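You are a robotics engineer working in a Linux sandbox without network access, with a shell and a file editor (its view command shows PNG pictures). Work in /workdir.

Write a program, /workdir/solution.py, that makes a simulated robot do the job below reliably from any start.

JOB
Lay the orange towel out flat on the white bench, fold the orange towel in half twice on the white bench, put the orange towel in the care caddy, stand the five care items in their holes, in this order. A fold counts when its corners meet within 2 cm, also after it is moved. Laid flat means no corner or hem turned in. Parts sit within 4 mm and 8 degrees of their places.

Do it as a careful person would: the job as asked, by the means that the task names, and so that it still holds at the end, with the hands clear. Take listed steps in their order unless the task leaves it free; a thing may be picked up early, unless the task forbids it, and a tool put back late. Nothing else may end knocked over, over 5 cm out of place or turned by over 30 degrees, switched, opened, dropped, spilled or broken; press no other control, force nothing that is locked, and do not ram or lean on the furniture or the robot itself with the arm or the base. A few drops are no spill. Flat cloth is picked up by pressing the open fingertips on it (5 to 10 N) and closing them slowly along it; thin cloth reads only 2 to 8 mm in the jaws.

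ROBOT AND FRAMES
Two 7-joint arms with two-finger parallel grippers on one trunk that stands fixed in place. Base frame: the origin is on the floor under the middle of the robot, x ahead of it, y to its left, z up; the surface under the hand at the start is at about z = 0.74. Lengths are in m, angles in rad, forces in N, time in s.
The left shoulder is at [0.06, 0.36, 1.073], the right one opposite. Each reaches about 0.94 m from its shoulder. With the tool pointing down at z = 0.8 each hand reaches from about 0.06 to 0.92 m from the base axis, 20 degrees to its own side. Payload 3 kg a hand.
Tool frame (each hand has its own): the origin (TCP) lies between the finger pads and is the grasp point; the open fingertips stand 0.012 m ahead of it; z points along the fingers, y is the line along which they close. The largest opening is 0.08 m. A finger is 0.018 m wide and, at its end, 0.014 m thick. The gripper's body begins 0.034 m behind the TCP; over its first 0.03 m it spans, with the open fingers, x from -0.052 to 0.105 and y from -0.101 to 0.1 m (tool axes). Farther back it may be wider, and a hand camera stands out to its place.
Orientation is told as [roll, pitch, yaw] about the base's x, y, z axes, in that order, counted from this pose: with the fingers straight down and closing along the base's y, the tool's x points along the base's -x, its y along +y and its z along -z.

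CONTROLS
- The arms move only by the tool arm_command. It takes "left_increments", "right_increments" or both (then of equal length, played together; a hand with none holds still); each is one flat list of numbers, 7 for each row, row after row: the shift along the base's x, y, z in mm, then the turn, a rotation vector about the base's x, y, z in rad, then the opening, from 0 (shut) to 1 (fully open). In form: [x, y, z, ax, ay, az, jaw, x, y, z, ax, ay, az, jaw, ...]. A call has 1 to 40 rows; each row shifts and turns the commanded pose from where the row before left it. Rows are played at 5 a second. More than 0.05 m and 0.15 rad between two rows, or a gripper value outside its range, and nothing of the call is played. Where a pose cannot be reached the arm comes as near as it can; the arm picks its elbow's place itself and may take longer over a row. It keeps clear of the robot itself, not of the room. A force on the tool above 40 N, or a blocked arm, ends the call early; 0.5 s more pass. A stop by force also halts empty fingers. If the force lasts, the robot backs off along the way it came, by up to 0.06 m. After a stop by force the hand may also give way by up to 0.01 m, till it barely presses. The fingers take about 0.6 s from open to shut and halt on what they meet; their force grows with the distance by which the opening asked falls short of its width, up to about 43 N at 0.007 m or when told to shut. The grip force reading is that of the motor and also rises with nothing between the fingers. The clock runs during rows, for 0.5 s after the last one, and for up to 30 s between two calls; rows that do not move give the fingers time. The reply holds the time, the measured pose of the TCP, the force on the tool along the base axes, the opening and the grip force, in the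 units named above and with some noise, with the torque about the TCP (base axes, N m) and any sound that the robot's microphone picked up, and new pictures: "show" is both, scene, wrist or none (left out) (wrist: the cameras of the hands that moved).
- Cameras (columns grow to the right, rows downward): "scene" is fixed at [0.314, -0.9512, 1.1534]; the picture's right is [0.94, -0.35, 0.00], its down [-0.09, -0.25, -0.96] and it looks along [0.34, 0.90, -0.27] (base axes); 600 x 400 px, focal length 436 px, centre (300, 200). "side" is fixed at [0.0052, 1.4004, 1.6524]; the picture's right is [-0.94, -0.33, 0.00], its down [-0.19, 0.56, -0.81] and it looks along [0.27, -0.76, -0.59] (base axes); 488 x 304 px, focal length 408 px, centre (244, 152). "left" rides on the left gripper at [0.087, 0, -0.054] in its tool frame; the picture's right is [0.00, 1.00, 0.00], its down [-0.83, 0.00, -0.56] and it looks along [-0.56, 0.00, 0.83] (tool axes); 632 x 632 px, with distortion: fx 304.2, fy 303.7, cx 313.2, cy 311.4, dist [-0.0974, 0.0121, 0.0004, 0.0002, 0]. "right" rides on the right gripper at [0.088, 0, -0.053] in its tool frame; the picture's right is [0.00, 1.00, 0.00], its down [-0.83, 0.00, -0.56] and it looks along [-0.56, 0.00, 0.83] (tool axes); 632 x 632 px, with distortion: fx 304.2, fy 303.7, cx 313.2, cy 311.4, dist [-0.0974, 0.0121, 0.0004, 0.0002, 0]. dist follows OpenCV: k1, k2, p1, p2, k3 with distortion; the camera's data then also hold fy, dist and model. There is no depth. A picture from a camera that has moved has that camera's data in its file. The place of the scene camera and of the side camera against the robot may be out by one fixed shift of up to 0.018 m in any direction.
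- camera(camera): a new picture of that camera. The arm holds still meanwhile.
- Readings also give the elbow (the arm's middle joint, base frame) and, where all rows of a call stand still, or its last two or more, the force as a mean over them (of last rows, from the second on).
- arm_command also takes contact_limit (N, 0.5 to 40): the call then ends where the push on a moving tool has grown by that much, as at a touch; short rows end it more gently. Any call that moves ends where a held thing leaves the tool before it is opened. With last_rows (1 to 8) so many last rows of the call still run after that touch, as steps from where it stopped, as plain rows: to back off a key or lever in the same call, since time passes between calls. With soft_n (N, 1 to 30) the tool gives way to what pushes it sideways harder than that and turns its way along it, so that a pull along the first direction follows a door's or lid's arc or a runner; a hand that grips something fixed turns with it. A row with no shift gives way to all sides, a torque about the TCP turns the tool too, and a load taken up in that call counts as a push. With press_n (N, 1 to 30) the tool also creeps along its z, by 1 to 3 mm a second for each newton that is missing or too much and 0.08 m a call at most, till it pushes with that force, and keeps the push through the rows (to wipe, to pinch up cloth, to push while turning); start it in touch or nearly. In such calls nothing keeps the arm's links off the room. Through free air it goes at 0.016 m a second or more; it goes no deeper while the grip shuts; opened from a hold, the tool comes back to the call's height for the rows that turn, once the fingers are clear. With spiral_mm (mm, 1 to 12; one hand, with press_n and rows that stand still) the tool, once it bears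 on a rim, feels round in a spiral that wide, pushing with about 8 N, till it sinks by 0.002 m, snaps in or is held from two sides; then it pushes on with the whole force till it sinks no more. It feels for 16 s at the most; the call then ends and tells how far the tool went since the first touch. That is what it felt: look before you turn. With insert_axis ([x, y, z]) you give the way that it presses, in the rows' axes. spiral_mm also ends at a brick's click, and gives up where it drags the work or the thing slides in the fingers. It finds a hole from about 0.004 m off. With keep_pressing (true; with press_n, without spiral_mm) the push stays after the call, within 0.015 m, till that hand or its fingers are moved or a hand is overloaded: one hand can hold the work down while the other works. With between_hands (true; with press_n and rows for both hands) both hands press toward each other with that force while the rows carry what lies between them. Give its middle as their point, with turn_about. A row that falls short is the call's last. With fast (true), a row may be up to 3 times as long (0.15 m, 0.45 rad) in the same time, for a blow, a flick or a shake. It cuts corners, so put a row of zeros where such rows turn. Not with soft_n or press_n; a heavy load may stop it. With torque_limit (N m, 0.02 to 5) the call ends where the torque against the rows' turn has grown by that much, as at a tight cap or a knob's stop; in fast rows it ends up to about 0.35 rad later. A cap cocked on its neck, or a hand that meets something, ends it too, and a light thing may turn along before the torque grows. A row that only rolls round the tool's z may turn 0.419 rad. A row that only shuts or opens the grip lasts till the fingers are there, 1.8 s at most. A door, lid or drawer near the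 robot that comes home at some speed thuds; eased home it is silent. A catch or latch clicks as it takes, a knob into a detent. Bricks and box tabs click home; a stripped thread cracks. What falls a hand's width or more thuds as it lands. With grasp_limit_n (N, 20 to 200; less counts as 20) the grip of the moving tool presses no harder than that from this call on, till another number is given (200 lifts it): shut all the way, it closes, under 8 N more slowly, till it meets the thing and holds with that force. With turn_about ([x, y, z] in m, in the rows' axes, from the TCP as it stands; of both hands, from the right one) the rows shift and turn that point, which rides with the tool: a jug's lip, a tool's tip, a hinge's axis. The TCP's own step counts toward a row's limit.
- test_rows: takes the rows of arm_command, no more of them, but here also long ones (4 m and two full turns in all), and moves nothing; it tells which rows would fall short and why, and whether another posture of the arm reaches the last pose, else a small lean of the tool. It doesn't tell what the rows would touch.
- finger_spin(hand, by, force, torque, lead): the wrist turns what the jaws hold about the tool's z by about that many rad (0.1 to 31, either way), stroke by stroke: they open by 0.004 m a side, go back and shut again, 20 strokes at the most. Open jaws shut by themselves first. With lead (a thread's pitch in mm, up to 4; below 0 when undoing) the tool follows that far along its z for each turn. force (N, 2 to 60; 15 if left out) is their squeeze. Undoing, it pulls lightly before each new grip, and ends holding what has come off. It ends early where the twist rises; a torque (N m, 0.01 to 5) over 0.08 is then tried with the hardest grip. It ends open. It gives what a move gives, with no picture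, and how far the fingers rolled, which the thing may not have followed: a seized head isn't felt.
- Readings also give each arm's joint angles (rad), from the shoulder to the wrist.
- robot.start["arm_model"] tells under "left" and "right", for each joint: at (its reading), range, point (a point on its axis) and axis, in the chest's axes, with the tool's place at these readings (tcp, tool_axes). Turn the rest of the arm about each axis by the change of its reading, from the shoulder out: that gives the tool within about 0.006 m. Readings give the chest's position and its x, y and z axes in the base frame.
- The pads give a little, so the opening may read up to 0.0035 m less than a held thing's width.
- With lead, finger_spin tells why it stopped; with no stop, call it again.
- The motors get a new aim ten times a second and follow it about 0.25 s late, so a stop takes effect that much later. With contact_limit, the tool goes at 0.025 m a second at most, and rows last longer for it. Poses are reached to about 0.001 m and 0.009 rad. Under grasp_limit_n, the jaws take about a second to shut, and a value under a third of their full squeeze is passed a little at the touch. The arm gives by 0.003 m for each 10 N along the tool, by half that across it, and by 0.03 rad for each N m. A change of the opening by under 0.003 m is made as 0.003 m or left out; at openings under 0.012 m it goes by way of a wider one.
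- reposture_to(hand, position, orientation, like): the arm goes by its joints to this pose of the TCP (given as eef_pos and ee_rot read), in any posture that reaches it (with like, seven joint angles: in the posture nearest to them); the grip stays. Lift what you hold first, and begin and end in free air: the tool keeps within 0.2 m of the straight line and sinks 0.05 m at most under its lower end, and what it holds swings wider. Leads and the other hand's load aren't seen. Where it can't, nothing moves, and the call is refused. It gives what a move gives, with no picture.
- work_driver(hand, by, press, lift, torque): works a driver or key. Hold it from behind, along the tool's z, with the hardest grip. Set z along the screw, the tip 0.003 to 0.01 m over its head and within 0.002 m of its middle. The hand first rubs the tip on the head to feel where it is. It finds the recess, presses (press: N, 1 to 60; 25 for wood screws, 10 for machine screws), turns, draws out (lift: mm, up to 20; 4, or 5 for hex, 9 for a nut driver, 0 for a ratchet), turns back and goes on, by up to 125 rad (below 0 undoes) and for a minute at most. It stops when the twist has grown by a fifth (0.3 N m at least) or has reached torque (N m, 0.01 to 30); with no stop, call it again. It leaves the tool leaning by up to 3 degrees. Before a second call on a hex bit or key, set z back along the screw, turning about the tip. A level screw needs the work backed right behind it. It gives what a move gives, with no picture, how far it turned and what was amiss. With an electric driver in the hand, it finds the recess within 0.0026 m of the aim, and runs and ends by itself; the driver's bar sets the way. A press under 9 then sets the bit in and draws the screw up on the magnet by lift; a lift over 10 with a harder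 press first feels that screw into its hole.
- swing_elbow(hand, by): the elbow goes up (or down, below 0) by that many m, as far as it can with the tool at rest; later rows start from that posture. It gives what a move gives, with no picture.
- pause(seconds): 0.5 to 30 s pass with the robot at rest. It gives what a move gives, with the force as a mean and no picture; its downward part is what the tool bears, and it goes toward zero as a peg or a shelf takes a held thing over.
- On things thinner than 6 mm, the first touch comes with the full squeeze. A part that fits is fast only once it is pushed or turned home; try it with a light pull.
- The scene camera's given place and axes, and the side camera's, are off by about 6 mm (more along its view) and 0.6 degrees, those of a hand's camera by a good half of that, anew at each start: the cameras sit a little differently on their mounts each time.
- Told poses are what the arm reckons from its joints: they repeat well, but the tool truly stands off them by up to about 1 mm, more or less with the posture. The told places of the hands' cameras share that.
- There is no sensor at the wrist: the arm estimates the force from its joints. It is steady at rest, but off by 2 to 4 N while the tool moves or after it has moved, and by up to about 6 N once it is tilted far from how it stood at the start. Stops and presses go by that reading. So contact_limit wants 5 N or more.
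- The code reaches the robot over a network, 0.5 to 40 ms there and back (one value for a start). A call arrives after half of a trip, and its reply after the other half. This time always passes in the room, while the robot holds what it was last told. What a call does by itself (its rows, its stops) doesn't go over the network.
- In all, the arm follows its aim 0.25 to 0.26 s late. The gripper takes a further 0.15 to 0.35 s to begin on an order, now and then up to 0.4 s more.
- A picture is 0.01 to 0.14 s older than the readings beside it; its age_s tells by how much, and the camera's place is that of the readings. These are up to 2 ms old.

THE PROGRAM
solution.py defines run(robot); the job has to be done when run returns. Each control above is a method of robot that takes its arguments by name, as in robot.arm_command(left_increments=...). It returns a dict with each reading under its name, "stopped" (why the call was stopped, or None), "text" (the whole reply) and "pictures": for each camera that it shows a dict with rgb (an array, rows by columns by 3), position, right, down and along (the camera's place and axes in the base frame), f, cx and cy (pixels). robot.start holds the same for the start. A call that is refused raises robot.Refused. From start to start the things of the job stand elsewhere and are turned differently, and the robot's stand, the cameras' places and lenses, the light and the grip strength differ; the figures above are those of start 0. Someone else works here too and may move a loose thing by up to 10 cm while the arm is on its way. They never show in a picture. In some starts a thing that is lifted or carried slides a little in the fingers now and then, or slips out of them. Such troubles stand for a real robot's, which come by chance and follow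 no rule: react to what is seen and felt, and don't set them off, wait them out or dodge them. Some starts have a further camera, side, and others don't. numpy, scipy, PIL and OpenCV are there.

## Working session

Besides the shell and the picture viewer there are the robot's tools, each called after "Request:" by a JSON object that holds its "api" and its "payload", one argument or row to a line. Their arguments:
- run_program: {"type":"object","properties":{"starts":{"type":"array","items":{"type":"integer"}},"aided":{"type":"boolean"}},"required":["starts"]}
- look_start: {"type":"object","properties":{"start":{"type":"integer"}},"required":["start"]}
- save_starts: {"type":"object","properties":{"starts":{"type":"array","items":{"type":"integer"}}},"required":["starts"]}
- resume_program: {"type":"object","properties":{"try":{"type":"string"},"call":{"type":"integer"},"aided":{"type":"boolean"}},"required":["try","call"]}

Start 0 reads:
time_s: 0.0
left_eef_pos: [0.523, 0.3734, 1.0849]
left_ee_rot: [0.002, 0.001, 0.0]
left_force: [0.0, 0.0, 0.0]
left_moment: [0.0, 0.0, 0.0]
left_gripper_width: 0.08
left_gripper_force: 0.1
left_joint angles: [-0.044, -0.262, 0.014, 2.321, 0.003, 1.084, -0.031]
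left_elbow: [0.058, 0.3589, 1.3999]
right_eef_pos: [0.4976, -0.1267, 1.0176]
right_ee_rot: [-0.002, 0.002, 0.0]
right_force: [0.0, 0.0, 0.0]
right_moment: [0.0, 0.0, 0.0]
right_gripper_width: 0.08
right_gripper_force: 0.1
right_joint angles: [0.401, -0.089, 0.087, 2.321, 0.009, 0.911, 0.482]
right_elbow: [0.1069, -0.332, 1.395]
chest position: [-0.0, -0.0001, 1.0729]
chest axes: [[1.0, 0.0004, 0.0], [-0.0004, 1.0, 0.0], [0.0, 0.0, 1.0]]
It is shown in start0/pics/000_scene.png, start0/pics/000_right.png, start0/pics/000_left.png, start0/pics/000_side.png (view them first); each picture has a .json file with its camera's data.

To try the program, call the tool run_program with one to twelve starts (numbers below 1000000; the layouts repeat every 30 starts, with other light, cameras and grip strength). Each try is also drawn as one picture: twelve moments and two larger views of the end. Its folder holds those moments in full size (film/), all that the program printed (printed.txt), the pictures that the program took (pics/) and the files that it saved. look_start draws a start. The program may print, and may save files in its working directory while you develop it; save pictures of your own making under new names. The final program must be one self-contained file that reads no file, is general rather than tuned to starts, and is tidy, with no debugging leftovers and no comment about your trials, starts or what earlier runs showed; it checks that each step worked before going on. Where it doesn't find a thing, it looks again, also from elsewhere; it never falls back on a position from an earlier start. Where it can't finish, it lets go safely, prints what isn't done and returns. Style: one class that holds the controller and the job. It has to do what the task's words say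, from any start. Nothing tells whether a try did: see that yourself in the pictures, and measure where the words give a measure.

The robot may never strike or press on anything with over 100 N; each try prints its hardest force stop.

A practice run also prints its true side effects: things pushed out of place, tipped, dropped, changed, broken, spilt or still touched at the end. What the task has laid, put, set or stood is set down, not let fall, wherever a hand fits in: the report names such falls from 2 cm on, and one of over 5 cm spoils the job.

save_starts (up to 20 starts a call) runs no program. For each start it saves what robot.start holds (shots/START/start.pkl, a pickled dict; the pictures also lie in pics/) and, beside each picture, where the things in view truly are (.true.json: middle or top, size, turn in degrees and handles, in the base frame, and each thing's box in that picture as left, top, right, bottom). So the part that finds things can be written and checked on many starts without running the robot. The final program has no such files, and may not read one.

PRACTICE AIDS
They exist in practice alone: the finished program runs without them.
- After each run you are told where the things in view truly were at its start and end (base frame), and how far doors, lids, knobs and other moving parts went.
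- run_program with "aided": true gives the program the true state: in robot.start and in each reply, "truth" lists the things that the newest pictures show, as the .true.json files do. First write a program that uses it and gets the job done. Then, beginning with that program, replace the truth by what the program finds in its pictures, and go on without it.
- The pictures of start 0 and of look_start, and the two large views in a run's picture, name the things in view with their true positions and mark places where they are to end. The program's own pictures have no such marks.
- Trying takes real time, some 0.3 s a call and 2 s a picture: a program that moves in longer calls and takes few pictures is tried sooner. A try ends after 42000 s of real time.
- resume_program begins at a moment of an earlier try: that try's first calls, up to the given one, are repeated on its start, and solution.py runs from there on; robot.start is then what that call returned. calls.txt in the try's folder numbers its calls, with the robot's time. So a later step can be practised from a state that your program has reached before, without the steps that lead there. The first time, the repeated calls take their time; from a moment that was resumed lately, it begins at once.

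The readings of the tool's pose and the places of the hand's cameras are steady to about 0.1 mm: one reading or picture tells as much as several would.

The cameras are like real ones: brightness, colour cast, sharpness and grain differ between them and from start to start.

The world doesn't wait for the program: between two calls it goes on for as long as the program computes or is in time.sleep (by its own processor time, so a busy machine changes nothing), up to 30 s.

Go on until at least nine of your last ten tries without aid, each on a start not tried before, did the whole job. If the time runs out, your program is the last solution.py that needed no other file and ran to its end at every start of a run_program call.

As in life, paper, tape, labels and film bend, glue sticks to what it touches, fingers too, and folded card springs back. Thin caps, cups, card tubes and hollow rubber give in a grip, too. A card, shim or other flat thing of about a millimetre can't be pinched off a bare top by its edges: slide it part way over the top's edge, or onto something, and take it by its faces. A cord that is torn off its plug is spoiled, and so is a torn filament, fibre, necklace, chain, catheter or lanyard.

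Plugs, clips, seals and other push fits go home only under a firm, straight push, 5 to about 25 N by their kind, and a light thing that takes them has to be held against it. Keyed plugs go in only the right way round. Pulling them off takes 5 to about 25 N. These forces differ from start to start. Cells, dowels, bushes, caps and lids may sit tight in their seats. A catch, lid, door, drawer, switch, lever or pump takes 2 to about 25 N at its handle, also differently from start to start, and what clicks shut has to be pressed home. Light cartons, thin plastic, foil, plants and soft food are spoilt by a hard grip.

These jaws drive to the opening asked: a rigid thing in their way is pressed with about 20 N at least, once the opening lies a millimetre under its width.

```bash
cd /workdir; ls -laR . | head -50; cat start0/pics/*.json; nproc; free -g; python3 --version
```

```text
.:
total 16
drwxr-xr-x  4 agent agent 4096 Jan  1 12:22 .
drwxr-xr-x 22 root  root  4096 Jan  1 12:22 ..
drwxr-xr-x  2 agent agent 4096 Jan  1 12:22 pics
drwxr-xr-x  3 agent agent 4096 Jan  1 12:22 start0

./pics:
total 8
drwxr-xr-x 2 agent agent 4096 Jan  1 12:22 .
drwxr-xr-x 4 agent agent 4096 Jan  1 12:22 ..

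./start0:
total 12
drwxr-xr-x 3 agent agent 4096 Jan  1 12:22 .
drwxr-xr-x 4 agent agent 4096 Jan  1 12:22 ..
drwxr-xr-x 2 agent agent 4096 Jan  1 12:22 pics

./start0/pics:
total 1436
drwxr-xr-x 2 agent agent   4096 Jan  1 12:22 .
drwxr-xr-x 3 agent agent   4096 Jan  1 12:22 ..
-rw-r--r-- 1 agent agent    274 Jan  1  1970 000_left.json
-rw-r--r-- 1 agent agent 431022 Jan  1  1970 000_left.png
-rw-r--r-- 1 agent agent    273 Jan  1  1970 000_right.json
-rw-r--r-- 1 agent agent 437216 Jan  1  1970 000_right.png
-rw-r--r-- 1 agent agent    197 Jan  1  1970 000_scene.json
-rw-r--r-- 1 agent agent 321729 Jan  1  1970 000_scene.png
-rw-r--r-- 1 agent agent    199 Jan  1  1970 000_side.json
-rw-r--r-- 1 agent agent 249497 Jan  1  1970 000_side.png
{"position": [0.4358, 0.3726, 1.1384], "right": [0.0014, 1.0, 0.0007], "down": [0.8276, -0.0016, 0.5612], "along": [0.5612, -0.0002, -0.8276], "f": 304.2, "cx": 313.2, "cy": 311.4, "fy": 303.7, "dist": [-0.0974, 0.0121, 0.0004, 0.0002, 0], "model": "radial", "age_s": 0.044}{"position": [0.4093, -0.1271, 1.0695], "right": [0.0007, 1.0, -0.0015], "down": [0.827, 0.0003, 0.5621], "along": [0.5621, -0.0016, -0.827], "f": 304.2, "cx": 313.2, "cy": 311.4, "fy": 303.7, "dist": [-0.0974, 0.0121, 0.0004, 0.0002, 0], "model": "radial", "age_s": 0.041}{"position": [0.314, -0.9512, 1.1534], "right": [0.937, -0.3493, 0.0], "down": [-0.0945, -0.2534, -0.9627], "along": [0.3363, 0.9021, -0.2704], "f": 436.0, "cx": 300.0, "cy": 200.0, "age_s": 0.051}{"position": [0.0052, 1.4004, 1.6524], "right": [-0.9445, -0.3285, 0.0], "down": [-0.1931, 0.5551, -0.8091], "along": [0.2658, -0.7642, -0.5877], "f": 407.6, "cx": 244.0, "cy": 152.0, "age_s": 0.032}2
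               total        used        free      shared  buff/cache   available
Mem:               3           0           3           0           0           3
Swap:              0           0           0
Python 3.13.15
```

View /workdir/start0/pics/000_scene.png

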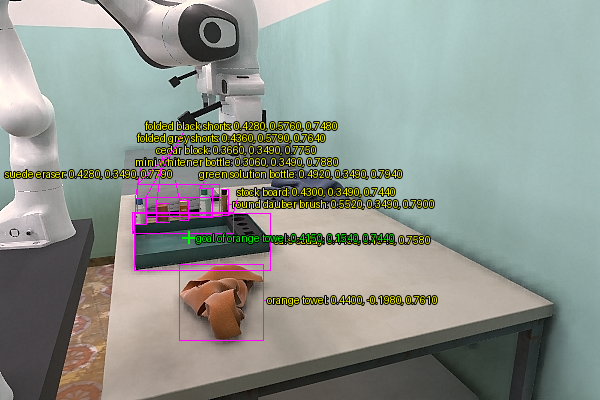

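View /workdir/start0/pics/000_right.png

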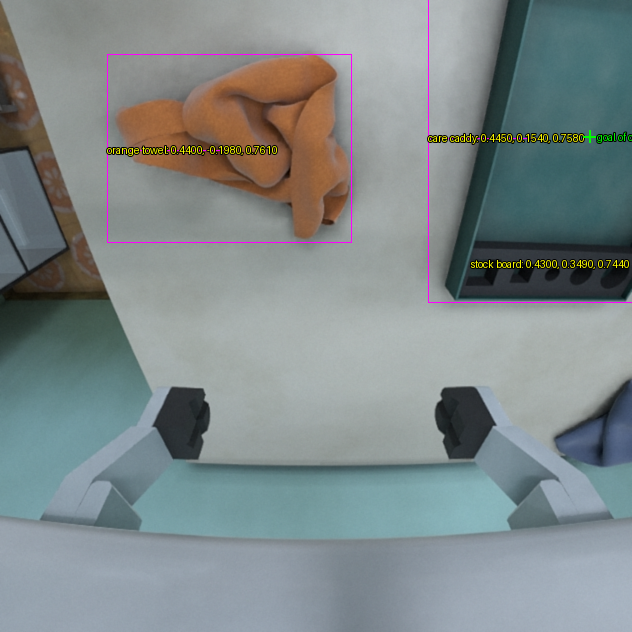

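View /workdir/start0/pics/000_left.png

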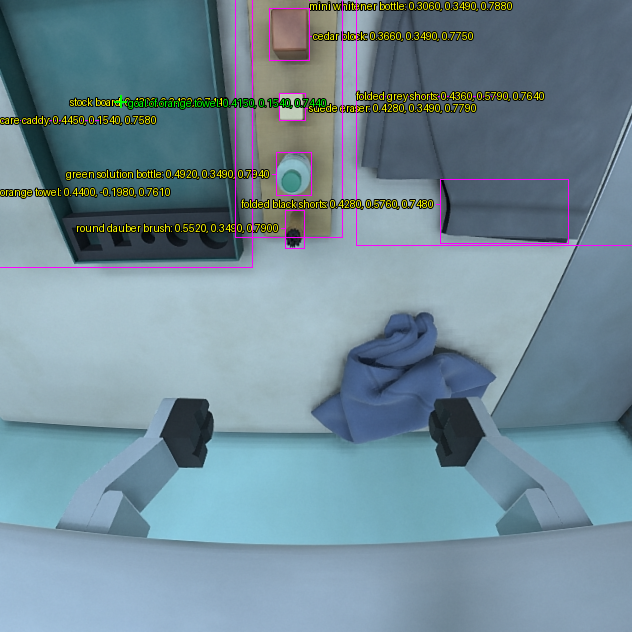

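View /workdir/start0/pics/000_side.png

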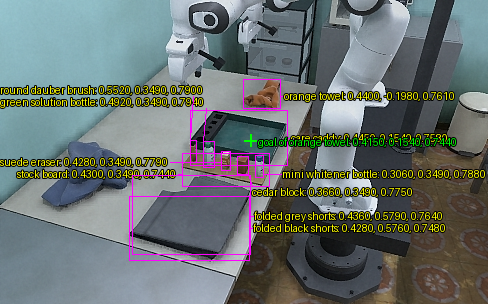

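Request:
{"api": "save_starts", "payload": {
  "starts": [0,1,2,3,4,5,6,7,8,9,10,11,12,13,14,15,16,17,18,19]
}}

```text
shots/0: start.pkl, pics/000_scene.true.json, pics/000_right.true.json, pics/000_left.true.json, pics/000_side.true.json
shots/1: start.pkl, pics/000_scene.true.json, pics/000_right.true.json, pics/000_left.true.json, pics/000_side.true.json
shots/2: start.pkl, pics/000_scene.true.json, pics/000_right.true.json, pics/000_left.true.json, pics/000_side.true.json
shots/3: start.pkl, pics/000_scene.true.json, pics/000_right.true.json, pics/000_left.true.json, pics/000_side.true.json
shots/4: start.pkl, pics/000_scene.true.json, pics/000_right.true.json, pics/000_left.true.json, pics/000_side.true.json
shots/5: start.pkl, pics/000_scene.true.json, pics/000_right.true.json, pics/000_left.true.json, pics/000_side.true.json
shots/6: start.pkl, pics/000_scene.true.json, pics/000_right.true.json, pics/000_left.true.json, pics/000_side.true.json
shots/7: start.pkl, pics/000_scene.true.json, pics/000_right.true.json, pics/000_left.true.json, pics/000_side.true.json
shots/8: start.pkl, pics/000_scene.true.json, pics/000_right.true.json, pics/000_left.true.json, pics/000_side.true.json
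shots/9: start.pkl, pics/000_scene.true.json, pics/000_right.true.json, pics/000_left.true.json, pics/000_side.true.json
shots/10: start.pkl, pics/000_scene.true.json, pics/000_right.true.json, pics/000_left.true.json, pics/000_side.true.json
shots/11: start.pkl, pics/000_scene.true.json, pics/000_right.true.json, pics/000_left.true.json, pics/000_side.true.json
shots/12: start.pkl, pics/000_scene.true.json, pics/000_right.true.json, pics/000_left.true.json, pics/000_side.true.json
shots/13: start.pkl, pics/000_scene.true.json, pics/000_right.true.json, pics/000_left.true.json, pics/000_side.true.json
shots/14: start.pkl, pics/000_scene.true.json, pics/000_right.true.json, pics/000_left.true.json, pics/000_side.true.json
shots/15: start.pkl, pics/000_scene.true.json, pics/000_right.true.json, pics/000_left.true.json, pics/000_side.true.json
shots/16: start.pkl, pics/000_scene.true.json, pics/000_right.true.json, pics/000_left.true.json, pics/000_side.true.json
shots/17: start.pkl, pics/000_scene.true.json, pics/000_right.true.json, pics/000_left.true.json, pics/000_side.true.json
shots/18: start.pkl, pics/000_scene.true.json, pics/000_right.true.json, pics/000_left.true.json, pics/000_side.true.json
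shots/19: start.pkl, pics/000_scene.true.json, pics/000_right.true.json, pics/000_left.true.json, pics/000_side.true.json
```

```bash
cd /workdir; ls -R shots/0; for c in scene right left side; do echo $c; python3 -m json.tool --compact shots/0/pics/000_$c.true.json; done; python3 -c "
import pickle
d=pickle.load(open('shots/0/start.pkl','rb'))
for k,v in d.items():
    if k=='pictures':
        for c,p in v.items(): print(c,{a:(b.shape if hasattr(b,'shape') and a=='rgb' else b) for a,b in p.items()})
    else: print(k,v)
"; pip list 2>/dev/null
```

```text
shots/0:
pics
start.pkl

shots/0/pics:
000_left.json
000_left.png
000_left.true.json
000_right.json
000_right.png
000_right.true.json
000_scene.json
000_scene.png
000_scene.true.json
000_side.json
000_side.png
000_side.true.json
scene
{"time_s":0.0,"things":[{"name":"orange towel","centre":[0.44,-0.198,0.761],"corners":[[0.373,-0.12,0.746],[0.407,-0.303,0.755],[0.451,-0.31,0.747],[0.52,-0.112,0.756]],"top_z":0.806,"own_corners":[[0.451,-0.31,0.747],[0.416,-0.243,0.741],[0.533,-0.151,0.754],[0.415,-0.204,0.741]],"lies_open":0.19,"box":[179,264,263,340]},{"name":"white bench","top":[0.64,0.179,0.74],"size":[1.154,0.78],"yaw":90.0},{"name":"care caddy","top":[0.415,0.154,0.744],"size":[0.226,0.246],"yaw":90.0},{"name":"green solution bottle","centre":[0.492,0.349,0.794],"size":[0.036,0.036,0.092],"yaw":-90.0,"tilt":0,"foot_top_z":[0.748,0.84],"box":[199,188,212,217]},{"name":"mini whitener bottle","centre":[0.306,0.349,0.788],"size":[0.027,0.027,0.08],"yaw":-90.0,"tilt":0,"foot_top_z":[0.748,0.828],"box":[135,198,146,224]},{"name":"round dauber brush","centre":[0.552,0.349,0.79],"size":[0.021,0.021,0.085],"yaw":-90.0,"tilt":0,"foot_top_z":[0.748,0.833],"box":[221,189,228,215]},{"name":"suede eraser","centre":[0.428,0.349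,0.779],"size":[0.023,0.023,0.062],"yaw":-90.0,"tilt":0,"foot_top_z":[0.748,0.81],"box":[179,200,188,220]},{"name":"cedar block","centre":[0.366,0.349,0.775],"size":[0.032,0.032,0.055],"yaw":-90.0,"tilt":0,"foot_top_z":[0.748,0.803],"box":[156,203,169,222]},{"name":"stock board","centre":[0.43,0.349,0.744],"size":[0.09,0.3,0.008],"yaw":-90.0,"tilt":0,"foot_top_z":[0.74,0.748],"box":[132,212,233,233]},{"name":"care caddy","centre":[0.445,0.154,0.758],"size":[0.236,0.316,0.036],"yaw":-90.0,"tilt":0,"foot_top_z":[0.74,0.776],"box":[134,213,270,270]},{"name":"folded grey shorts","centre":[0.436,0.579,0.764],"size":[0.317,0.278,0.016],"yaw":-89.0,"tilt":0,"foot_top_z":[0.756,0.772],"box":[137,184,219,213]},{"name":"folded black shorts","centre":[0.428,0.576,0.748],"size":[0.317,0.278,0.016],"yaw":-91.0,"tilt":0,"foot_top_z":[0.737,0.758],"box":[145,197,221,216]}]}
right
{"time_s":0.0,"things":[{"name":"orange towel","centre":[0.44,-0.198,0.761],"corners":[[0.373,-0.12,0.746],[0.407,-0.303,0.755],[0.451,-0.31,0.747],[0.52,-0.112,0.756]],"top_z":0.806,"own_corners":[[0.451,-0.31,0.747],[0.416,-0.243,0.741],[0.533,-0.151,0.754],[0.415,-0.204,0.741]],"lies_open":0.19,"box":[107,54,351,242]},{"name":"white bench","top":[0.64,0.179,0.74],"size":[1.154,0.78],"yaw":90.0},{"name":"care caddy","top":[0.415,0.154,0.744],"size":[0.226,0.246],"yaw":90.0},{"name":"green solution bottle","centre":[0.492,0.349,0.794],"size":[0.036,0.036,0.092],"yaw":-90.0,"tilt":0,"foot_top_z":[0.748,0.84]},{"name":"mini whitener bottle","centre":[0.306,0.349,0.788],"size":[0.027,0.027,0.08],"yaw":-90.0,"tilt":0,"foot_top_z":[0.748,0.828]},{"name":"round dauber brush","centre":[0.552,0.349,0.79],"size":[0.021,0.021,0.085],"yaw":-90.0,"tilt":0,"foot_top_z":[0.748,0.833]},{"name":"suede eraser","centre":[0.428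,0.349,0.779],"size":[0.023,0.023,0.062],"yaw":-90.0,"tilt":0,"foot_top_z":[0.748,0.81]},{"name":"cedar block","centre":[0.366,0.349,0.775],"size":[0.032,0.032,0.055],"yaw":-90.0,"tilt":0,"foot_top_z":[0.748,0.803]},{"name":"stock board","centre":[0.43,0.349,0.744],"size":[0.09,0.3,0.008],"yaw":-90.0,"tilt":0,"foot_top_z":[0.74,0.748],"box":[641,247,659,276]},{"name":"care caddy","centre":[0.445,0.154,0.758],"size":[0.236,0.316,0.036],"yaw":-90.0,"tilt":0,"foot_top_z":[0.74,0.776],"box":[428,-29,659,302]},{"name":"folded grey shorts","centre":[0.436,0.579,0.764],"size":[0.317,0.278,0.016],"yaw":-89.0,"tilt":0,"foot_top_z":[0.756,0.772]},{"name":"folded black shorts","centre":[0.428,0.576,0.748],"size":[0.317,0.278,0.016],"yaw":-91.0,"tilt":0,"foot_top_z":[0.737,0.758]}]}
left
{"time_s":0.0,"things":[{"name":"orange towel","centre":[0.44,-0.198,0.761],"corners":[[0.373,-0.12,0.746],[0.407,-0.303,0.755],[0.451,-0.31,0.747],[0.52,-0.112,0.756]],"top_z":0.806,"own_corners":[[0.451,-0.31,0.747],[0.416,-0.243,0.741],[0.533,-0.151,0.754],[0.415,-0.204,0.741]],"lies_open":0.19,"box":[-28,180,-24,206]},{"name":"white bench","top":[0.64,0.179,0.74],"size":[1.154,0.78],"yaw":90.0},{"name":"care caddy","top":[0.415,0.154,0.744],"size":[0.226,0.246],"yaw":90.0},{"name":"green solution bottle","centre":[0.492,0.349,0.794],"size":[0.036,0.036,0.092],"yaw":-90.0,"tilt":0,"foot_top_z":[0.748,0.84],"box":[276,152,311,195]},{"name":"mini whitener bottle","centre":[0.306,0.349,0.788],"size":[0.027,0.027,0.08],"yaw":-90.0,"tilt":0,"foot_top_z":[0.748,0.828],"box":[275,-33,305,-13]},{"name":"round dauber brush","centre":[0.552,0.349,0.79],"size":[0.021,0.021,0.085],"yaw":-90.0,"tilt":0,"foot_top_z":[0.748,0.833],"box":[285,210,304,248]},{"name":"suede eraser","centre":[0.428,0.349,0.779],"size":[0.023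,0.023,0.062],"yaw":-90.0,"tilt":0,"foot_top_z":[0.748,0.81],"box":[279,93,305,120]},{"name":"cedar block","centre":[0.366,0.349,0.775],"size":[0.032,0.032,0.055],"yaw":-90.0,"tilt":0,"foot_top_z":[0.748,0.803],"box":[269,8,309,60]},{"name":"stock board","centre":[0.43,0.349,0.744],"size":[0.09,0.3,0.008],"yaw":-90.0,"tilt":0,"foot_top_z":[0.74,0.748],"box":[235,-33,342,237]},{"name":"care caddy","centre":[0.445,0.154,0.758],"size":[0.236,0.316,0.036],"yaw":-90.0,"tilt":0,"foot_top_z":[0.74,0.776],"box":[-31,-32,252,267]},{"name":"folded grey shorts","centre":[0.436,0.579,0.764],"size":[0.317,0.278,0.016],"yaw":-89.0,"tilt":0,"foot_top_z":[0.756,0.772],"box":[356,-32,658,245]},{"name":"folded black shorts","centre":[0.428,0.576,0.748],"size":[0.317,0.278,0.016],"yaw":-91.0,"tilt":0,"foot_top_z":[0.737,0.758],"box":[440,179,568,243]}]}
side
{"time_s":0.0,"things":[{"name":"orange towel","centre":[0.44,-0.198,0.761],"corners":[[0.373,-0.12,0.746],[0.407,-0.303,0.755],[0.451,-0.31,0.747],[0.52,-0.112,0.756]],"top_z":0.806,"own_corners":[[0.451,-0.31,0.747],[0.416,-0.243,0.741],[0.533,-0.151,0.754],[0.415,-0.204,0.741]],"lies_open":0.19,"box":[243,79,280,108]},{"name":"white bench","top":[0.64,0.179,0.74],"size":[1.154,0.78],"yaw":90.0},{"name":"care caddy","top":[0.415,0.154,0.744],"size":[0.226,0.246],"yaw":90.0},{"name":"green solution bottle","centre":[0.492,0.349,0.794],"size":[0.036,0.036,0.092],"yaw":-90.0,"tilt":0,"foot_top_z":[0.748,0.84],"box":[203,141,214,167]},{"name":"mini whitener bottle","centre":[0.306,0.349,0.788],"size":[0.027,0.027,0.08],"yaw":-90.0,"tilt":0,"foot_top_z":[0.748,0.828],"box":[255,155,263,177]},{"name":"round dauber brush","centre":[0.552,0.349,0.79],"size":[0.021,0.021,0.085],"yaw":-90.0,"tilt":0,"foot_top_z":[0.748,0.833],"box":[190,140,196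,162]},{"name":"suede eraser","centre":[0.428,0.349,0.779],"size":[0.023,0.023,0.062],"yaw":-90.0,"tilt":0,"foot_top_z":[0.748,0.81],"box":[221,151,230,170]},{"name":"cedar block","centre":[0.366,0.349,0.775],"size":[0.032,0.032,0.055],"yaw":-90.0,"tilt":0,"foot_top_z":[0.748,0.803],"box":[237,156,248,174]},{"name":"stock board","centre":[0.43,0.349,0.744],"size":[0.09,0.3,0.008],"yaw":-90.0,"tilt":0,"foot_top_z":[0.74,0.748],"box":[182,153,269,186]},{"name":"care caddy","centre":[0.445,0.154,0.758],"size":[0.236,0.316,0.036],"yaw":-90.0,"tilt":0,"foot_top_z":[0.74,0.776],"box":[190,110,287,165]},{"name":"folded grey shorts","centre":[0.436,0.579,0.764],"size":[0.317,0.278,0.016],"yaw":-89.0,"tilt":0,"foot_top_z":[0.756,0.772],"box":[132,175,250,254]},{"name":"folded black shorts","centre":[0.428,0.576,0.748],"size":[0.317,0.278,0.016],"yaw":-91.0,"tilt":0,"foot_top_z":[0.737,0.758],"box":[129,196,249,260]}]}
stopped None
text time_s: 0.0
left_eef_pos: [0.523, 0.3734, 1.0849]
left_ee_rot: [0.002, 0.001, 0.0]
left_force: [0.0, 0.0, 0.0]
left_moment: [0.0, 0.0, 0.0]
left_gripper_width: 0.08
left_gripper_force: 0.1
left_joint angles: [-0.044, -0.262, 0.014, 2.321, 0.003, 1.084, -0.031]
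left_elbow: [0.058, 0.3589, 1.3999]
right_eef_pos: [0.4976, -0.1267, 1.0176]
right_ee_rot: [-0.002, 0.002, 0.0]
right_force: [0.0, 0.0, 0.0]
right_moment: [0.0, 0.0, 0.0]
right_gripper_width: 0.08
right_gripper_force: 0.1
right_joint angles: [0.401, -0.089, 0.087, 2.321, 0.009, 0.911, 0.482]
right_elbow: [0.1069, -0.332, 1.395]
chest position: [-0.0, -0.0001, 1.0729]
chest axes: [[1.0, 0.0004, 0.0], [-0.0004, 1.0, 0.0], [0.0, 0.0, 1.0]]
time_s 0.0
left_eef_pos [0.523, 0.3734, 1.0849]
left_ee_rot [0.002, 0.001, 0.0]
left_force [0.0, 0.0, 0.0]
left_moment [0.0, 0.0, 0.0]
left_gripper_width 0.08
left_gripper_force 0.1
left_joint angles [-0.044, -0.262, 0.014, 2.321, 0.003, 1.084, -0.031]
left_elbow [0.058, 0.3589, 1.3999]
right_eef_pos [0.4976, -0.1267, 1.0176]
right_ee_rot [-0.002, 0.002, 0.0]
right_force [0.0, 0.0, 0.0]
right_moment [0.0, 0.0, 0.0]
right_gripper_width 0.08
right_gripper_force 0.1
right_joint angles [0.401, -0.089, 0.087, 2.321, 0.009, 0.911, 0.482]
right_elbow [0.1069, -0.332, 1.395]
chest position [-0.0, -0.0001, 1.0729]
chest axes [[1.0, 0.0004, 0.0], [-0.0004, 1.0, 0.0], [0.0, 0.0, 1.0]]
scene {'position': array([ 0.314 , -0.9512,  1.1534]), 'right': array([ 0.937 , -0.3493,  0.    ]), 'down': array([-0.0945, -0.2534, -0.9627]), 'along': array([ 0.3363,  0.9021, -0.2704]), 'f': 436.0, 'cx': 300.0, 'cy': 200.0, 'age_s': 0.051, 'rgb': (400, 600, 3)}
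right {'position': array([ 0.4093, -0.1271,  1.0695]), 'right': array([ 7.0e-04,  1.0e+00, -1.5e-03]), 'down': array([8.270e-01, 3.000e-04, 5.621e-01]), 'along': array([ 0.5621, -0.0016, -0.827 ]), 'f': 304.2, 'cx': 313.2, 'cy': 311.4, 'fy': 303.7, 'dist': array([-0.0974,  0.0121,  0.0004,  0.0002,  0.    ]), 'model': 'radial', 'age_s': 0.041, 'rgb': (632, 632, 3)}
left {'position': array([0.4358, 0.3726, 1.1384]), 'right': array([1.4e-03, 1.0e+00, 7.0e-04]), 'down': array([ 0.8276, -0.0016,  0.5612]), 'along': array([ 5.612e-01, -2.000e-04, -8.276e-01]), 'f': 304.2, 'cx': 313.2, 'cy': 311.4, 'fy': 303.7, 'dist': array([-0.0974,  0.0121,  0.0004,  0.0002,  0.    ]), 'model': 'radial', 'age_s': 0.044, 'rgb': (632, 632, 3)}
side {'position': array([0.0052, 1.4004, 1.6524]), 'right': array([-0.9445, -0.3285,  0.    ]), 'down': array([-0.1931,  0.5551, -0.8091]), 'along': array([ 0.2658, -0.7642, -0.5877]), 'f': 407.6, 'cx': 244.0, 'cy': 152.0, 'age_s': 0.032, 'rgb': (304, 488, 3)}
arm_model {'left': {'at': [-0.04311, -0.26197, 0.01414, 2.32164, 0.00279, 1.08385, -0.03072], 'range': [[-2.86234, 2.86234], [-1.72788, 1.72788], [-2.86234, 2.86234], [0.10472, 3.03687], [-2.86234, 2.86234], [-0.57596, 3.12414], [-3.64774, 2.07694]], 'point': [[0.06, 0.36, 0.0], [0.06, 0.36, 0.0], [-0.0217, 0.3565, 0.3052], [0.0579, 0.3587, 0.3266], [0.4355, 0.3702, 0.219], [0.4355, 0.3702, 0.219], [0.5232, 0.373, 0.1118]], 'axis': [[0.0, 0.0, -1.0], [-0.043, 0.9991, 0.0], [0.2587, 0.0111, -0.9659], [-0.0293, 0.9996, 0.0037], [-0.8824, -0.0276, 0.4697], [-0.0306, 0.9995, 0.0012], [0.0022, -0.0012, 1.0]], 'slides': [False, False, False, False, False, False, False], 'tcp': [0.523, 0.3731, 0.0118], 'tool_axes': [[-1.0, 0.0001, 0.0022], [0.0001, 1.0, 0.0012], [-0.0022, 0.0012, -1.0]]}, 'right': {'at':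 [0.40108, -0.08971, 0.08779, 2.32042, 0.0096, 0.91193, 0.48223], 'range': [[-2.86234, 2.86234], [-1.72788, 1.72788], [-2.86234, 2.86234], [0.10472, 3.03687], [-2.86234, 2.86234], [-0.57596, 3.12414], [-3.64774, 2.07694]], 'point': [[0.06, -0.36, 0.0], [0.06, -0.36, 0.0], [0.0339, -0.3711, 0.3147], [0.1065, -0.3324, 0.3221], [0.4196, -0.1675, 0.1517], [0.4196, -0.1675, 0.1517], [0.4974, -0.1268, 0.0446]], 'axis': [[0.0, 0.0, 1.0], [-0.3904, 0.9207, 0.0], [-0.0825, -0.035, 0.996], [-0.4693, 0.883, -0.0079], [0.6997, 0.3664, -0.6133], [-0.4641, 0.8858, -0.0003], [-0.0011, -0.0009, -1.0]], 'slides': [False, False, False, False, False, False, False], 'tcp': [0.4973, -0.1269, -0.0554], 'tool_axes': [[-1.0, -0.0004, 0.0011], [-0.0004, 1.0, -0.0009], [-0.0011, -0.0009, -1.0]]}}
```

Request:
{"api": "save_starts", "payload": {
  "starts": [20,21,22,23,24,25,26,27,28,29]
}}

```text
shots/20: start.pkl, pics/000_scene.true.json, pics/000_right.true.json, pics/000_left.true.json, pics/000_side.true.json
shots/21: start.pkl, pics/000_scene.true.json, pics/000_right.true.json, pics/000_left.true.json, pics/000_side.true.json
shots/22: start.pkl, pics/000_scene.true.json, pics/000_right.true.json, pics/000_left.true.json, pics/000_side.true.json
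shots/23: start.pkl, pics/000_scene.true.json, pics/000_right.true.json, pics/000_left.true.json, pics/000_side.true.json
shots/24: start.pkl, pics/000_scene.true.json, pics/000_right.true.json, pics/000_left.true.json, pics/000_side.true.json
shots/25: start.pkl, pics/000_scene.true.json, pics/000_right.true.json, pics/000_left.true.json, pics/000_side.true.json
shots/26: start.pkl, pics/000_scene.true.json, pics/000_right.true.json, pics/000_left.true.json, pics/000_side.true.json
shots/27: start.pkl, pics/000_scene.true.json, pics/000_right.true.json, pics/000_left.true.json, pics/000_side.true.json
shots/28: start.pkl, pics/000_scene.true.json, pics/000_right.true.json, pics/000_left.true.json, pics/000_side.true.json
shots/29: start.pkl, pics/000_scene.true.json, pics/000_right.true.json, pics/000_left.true.json, pics/000_side.true.json
```

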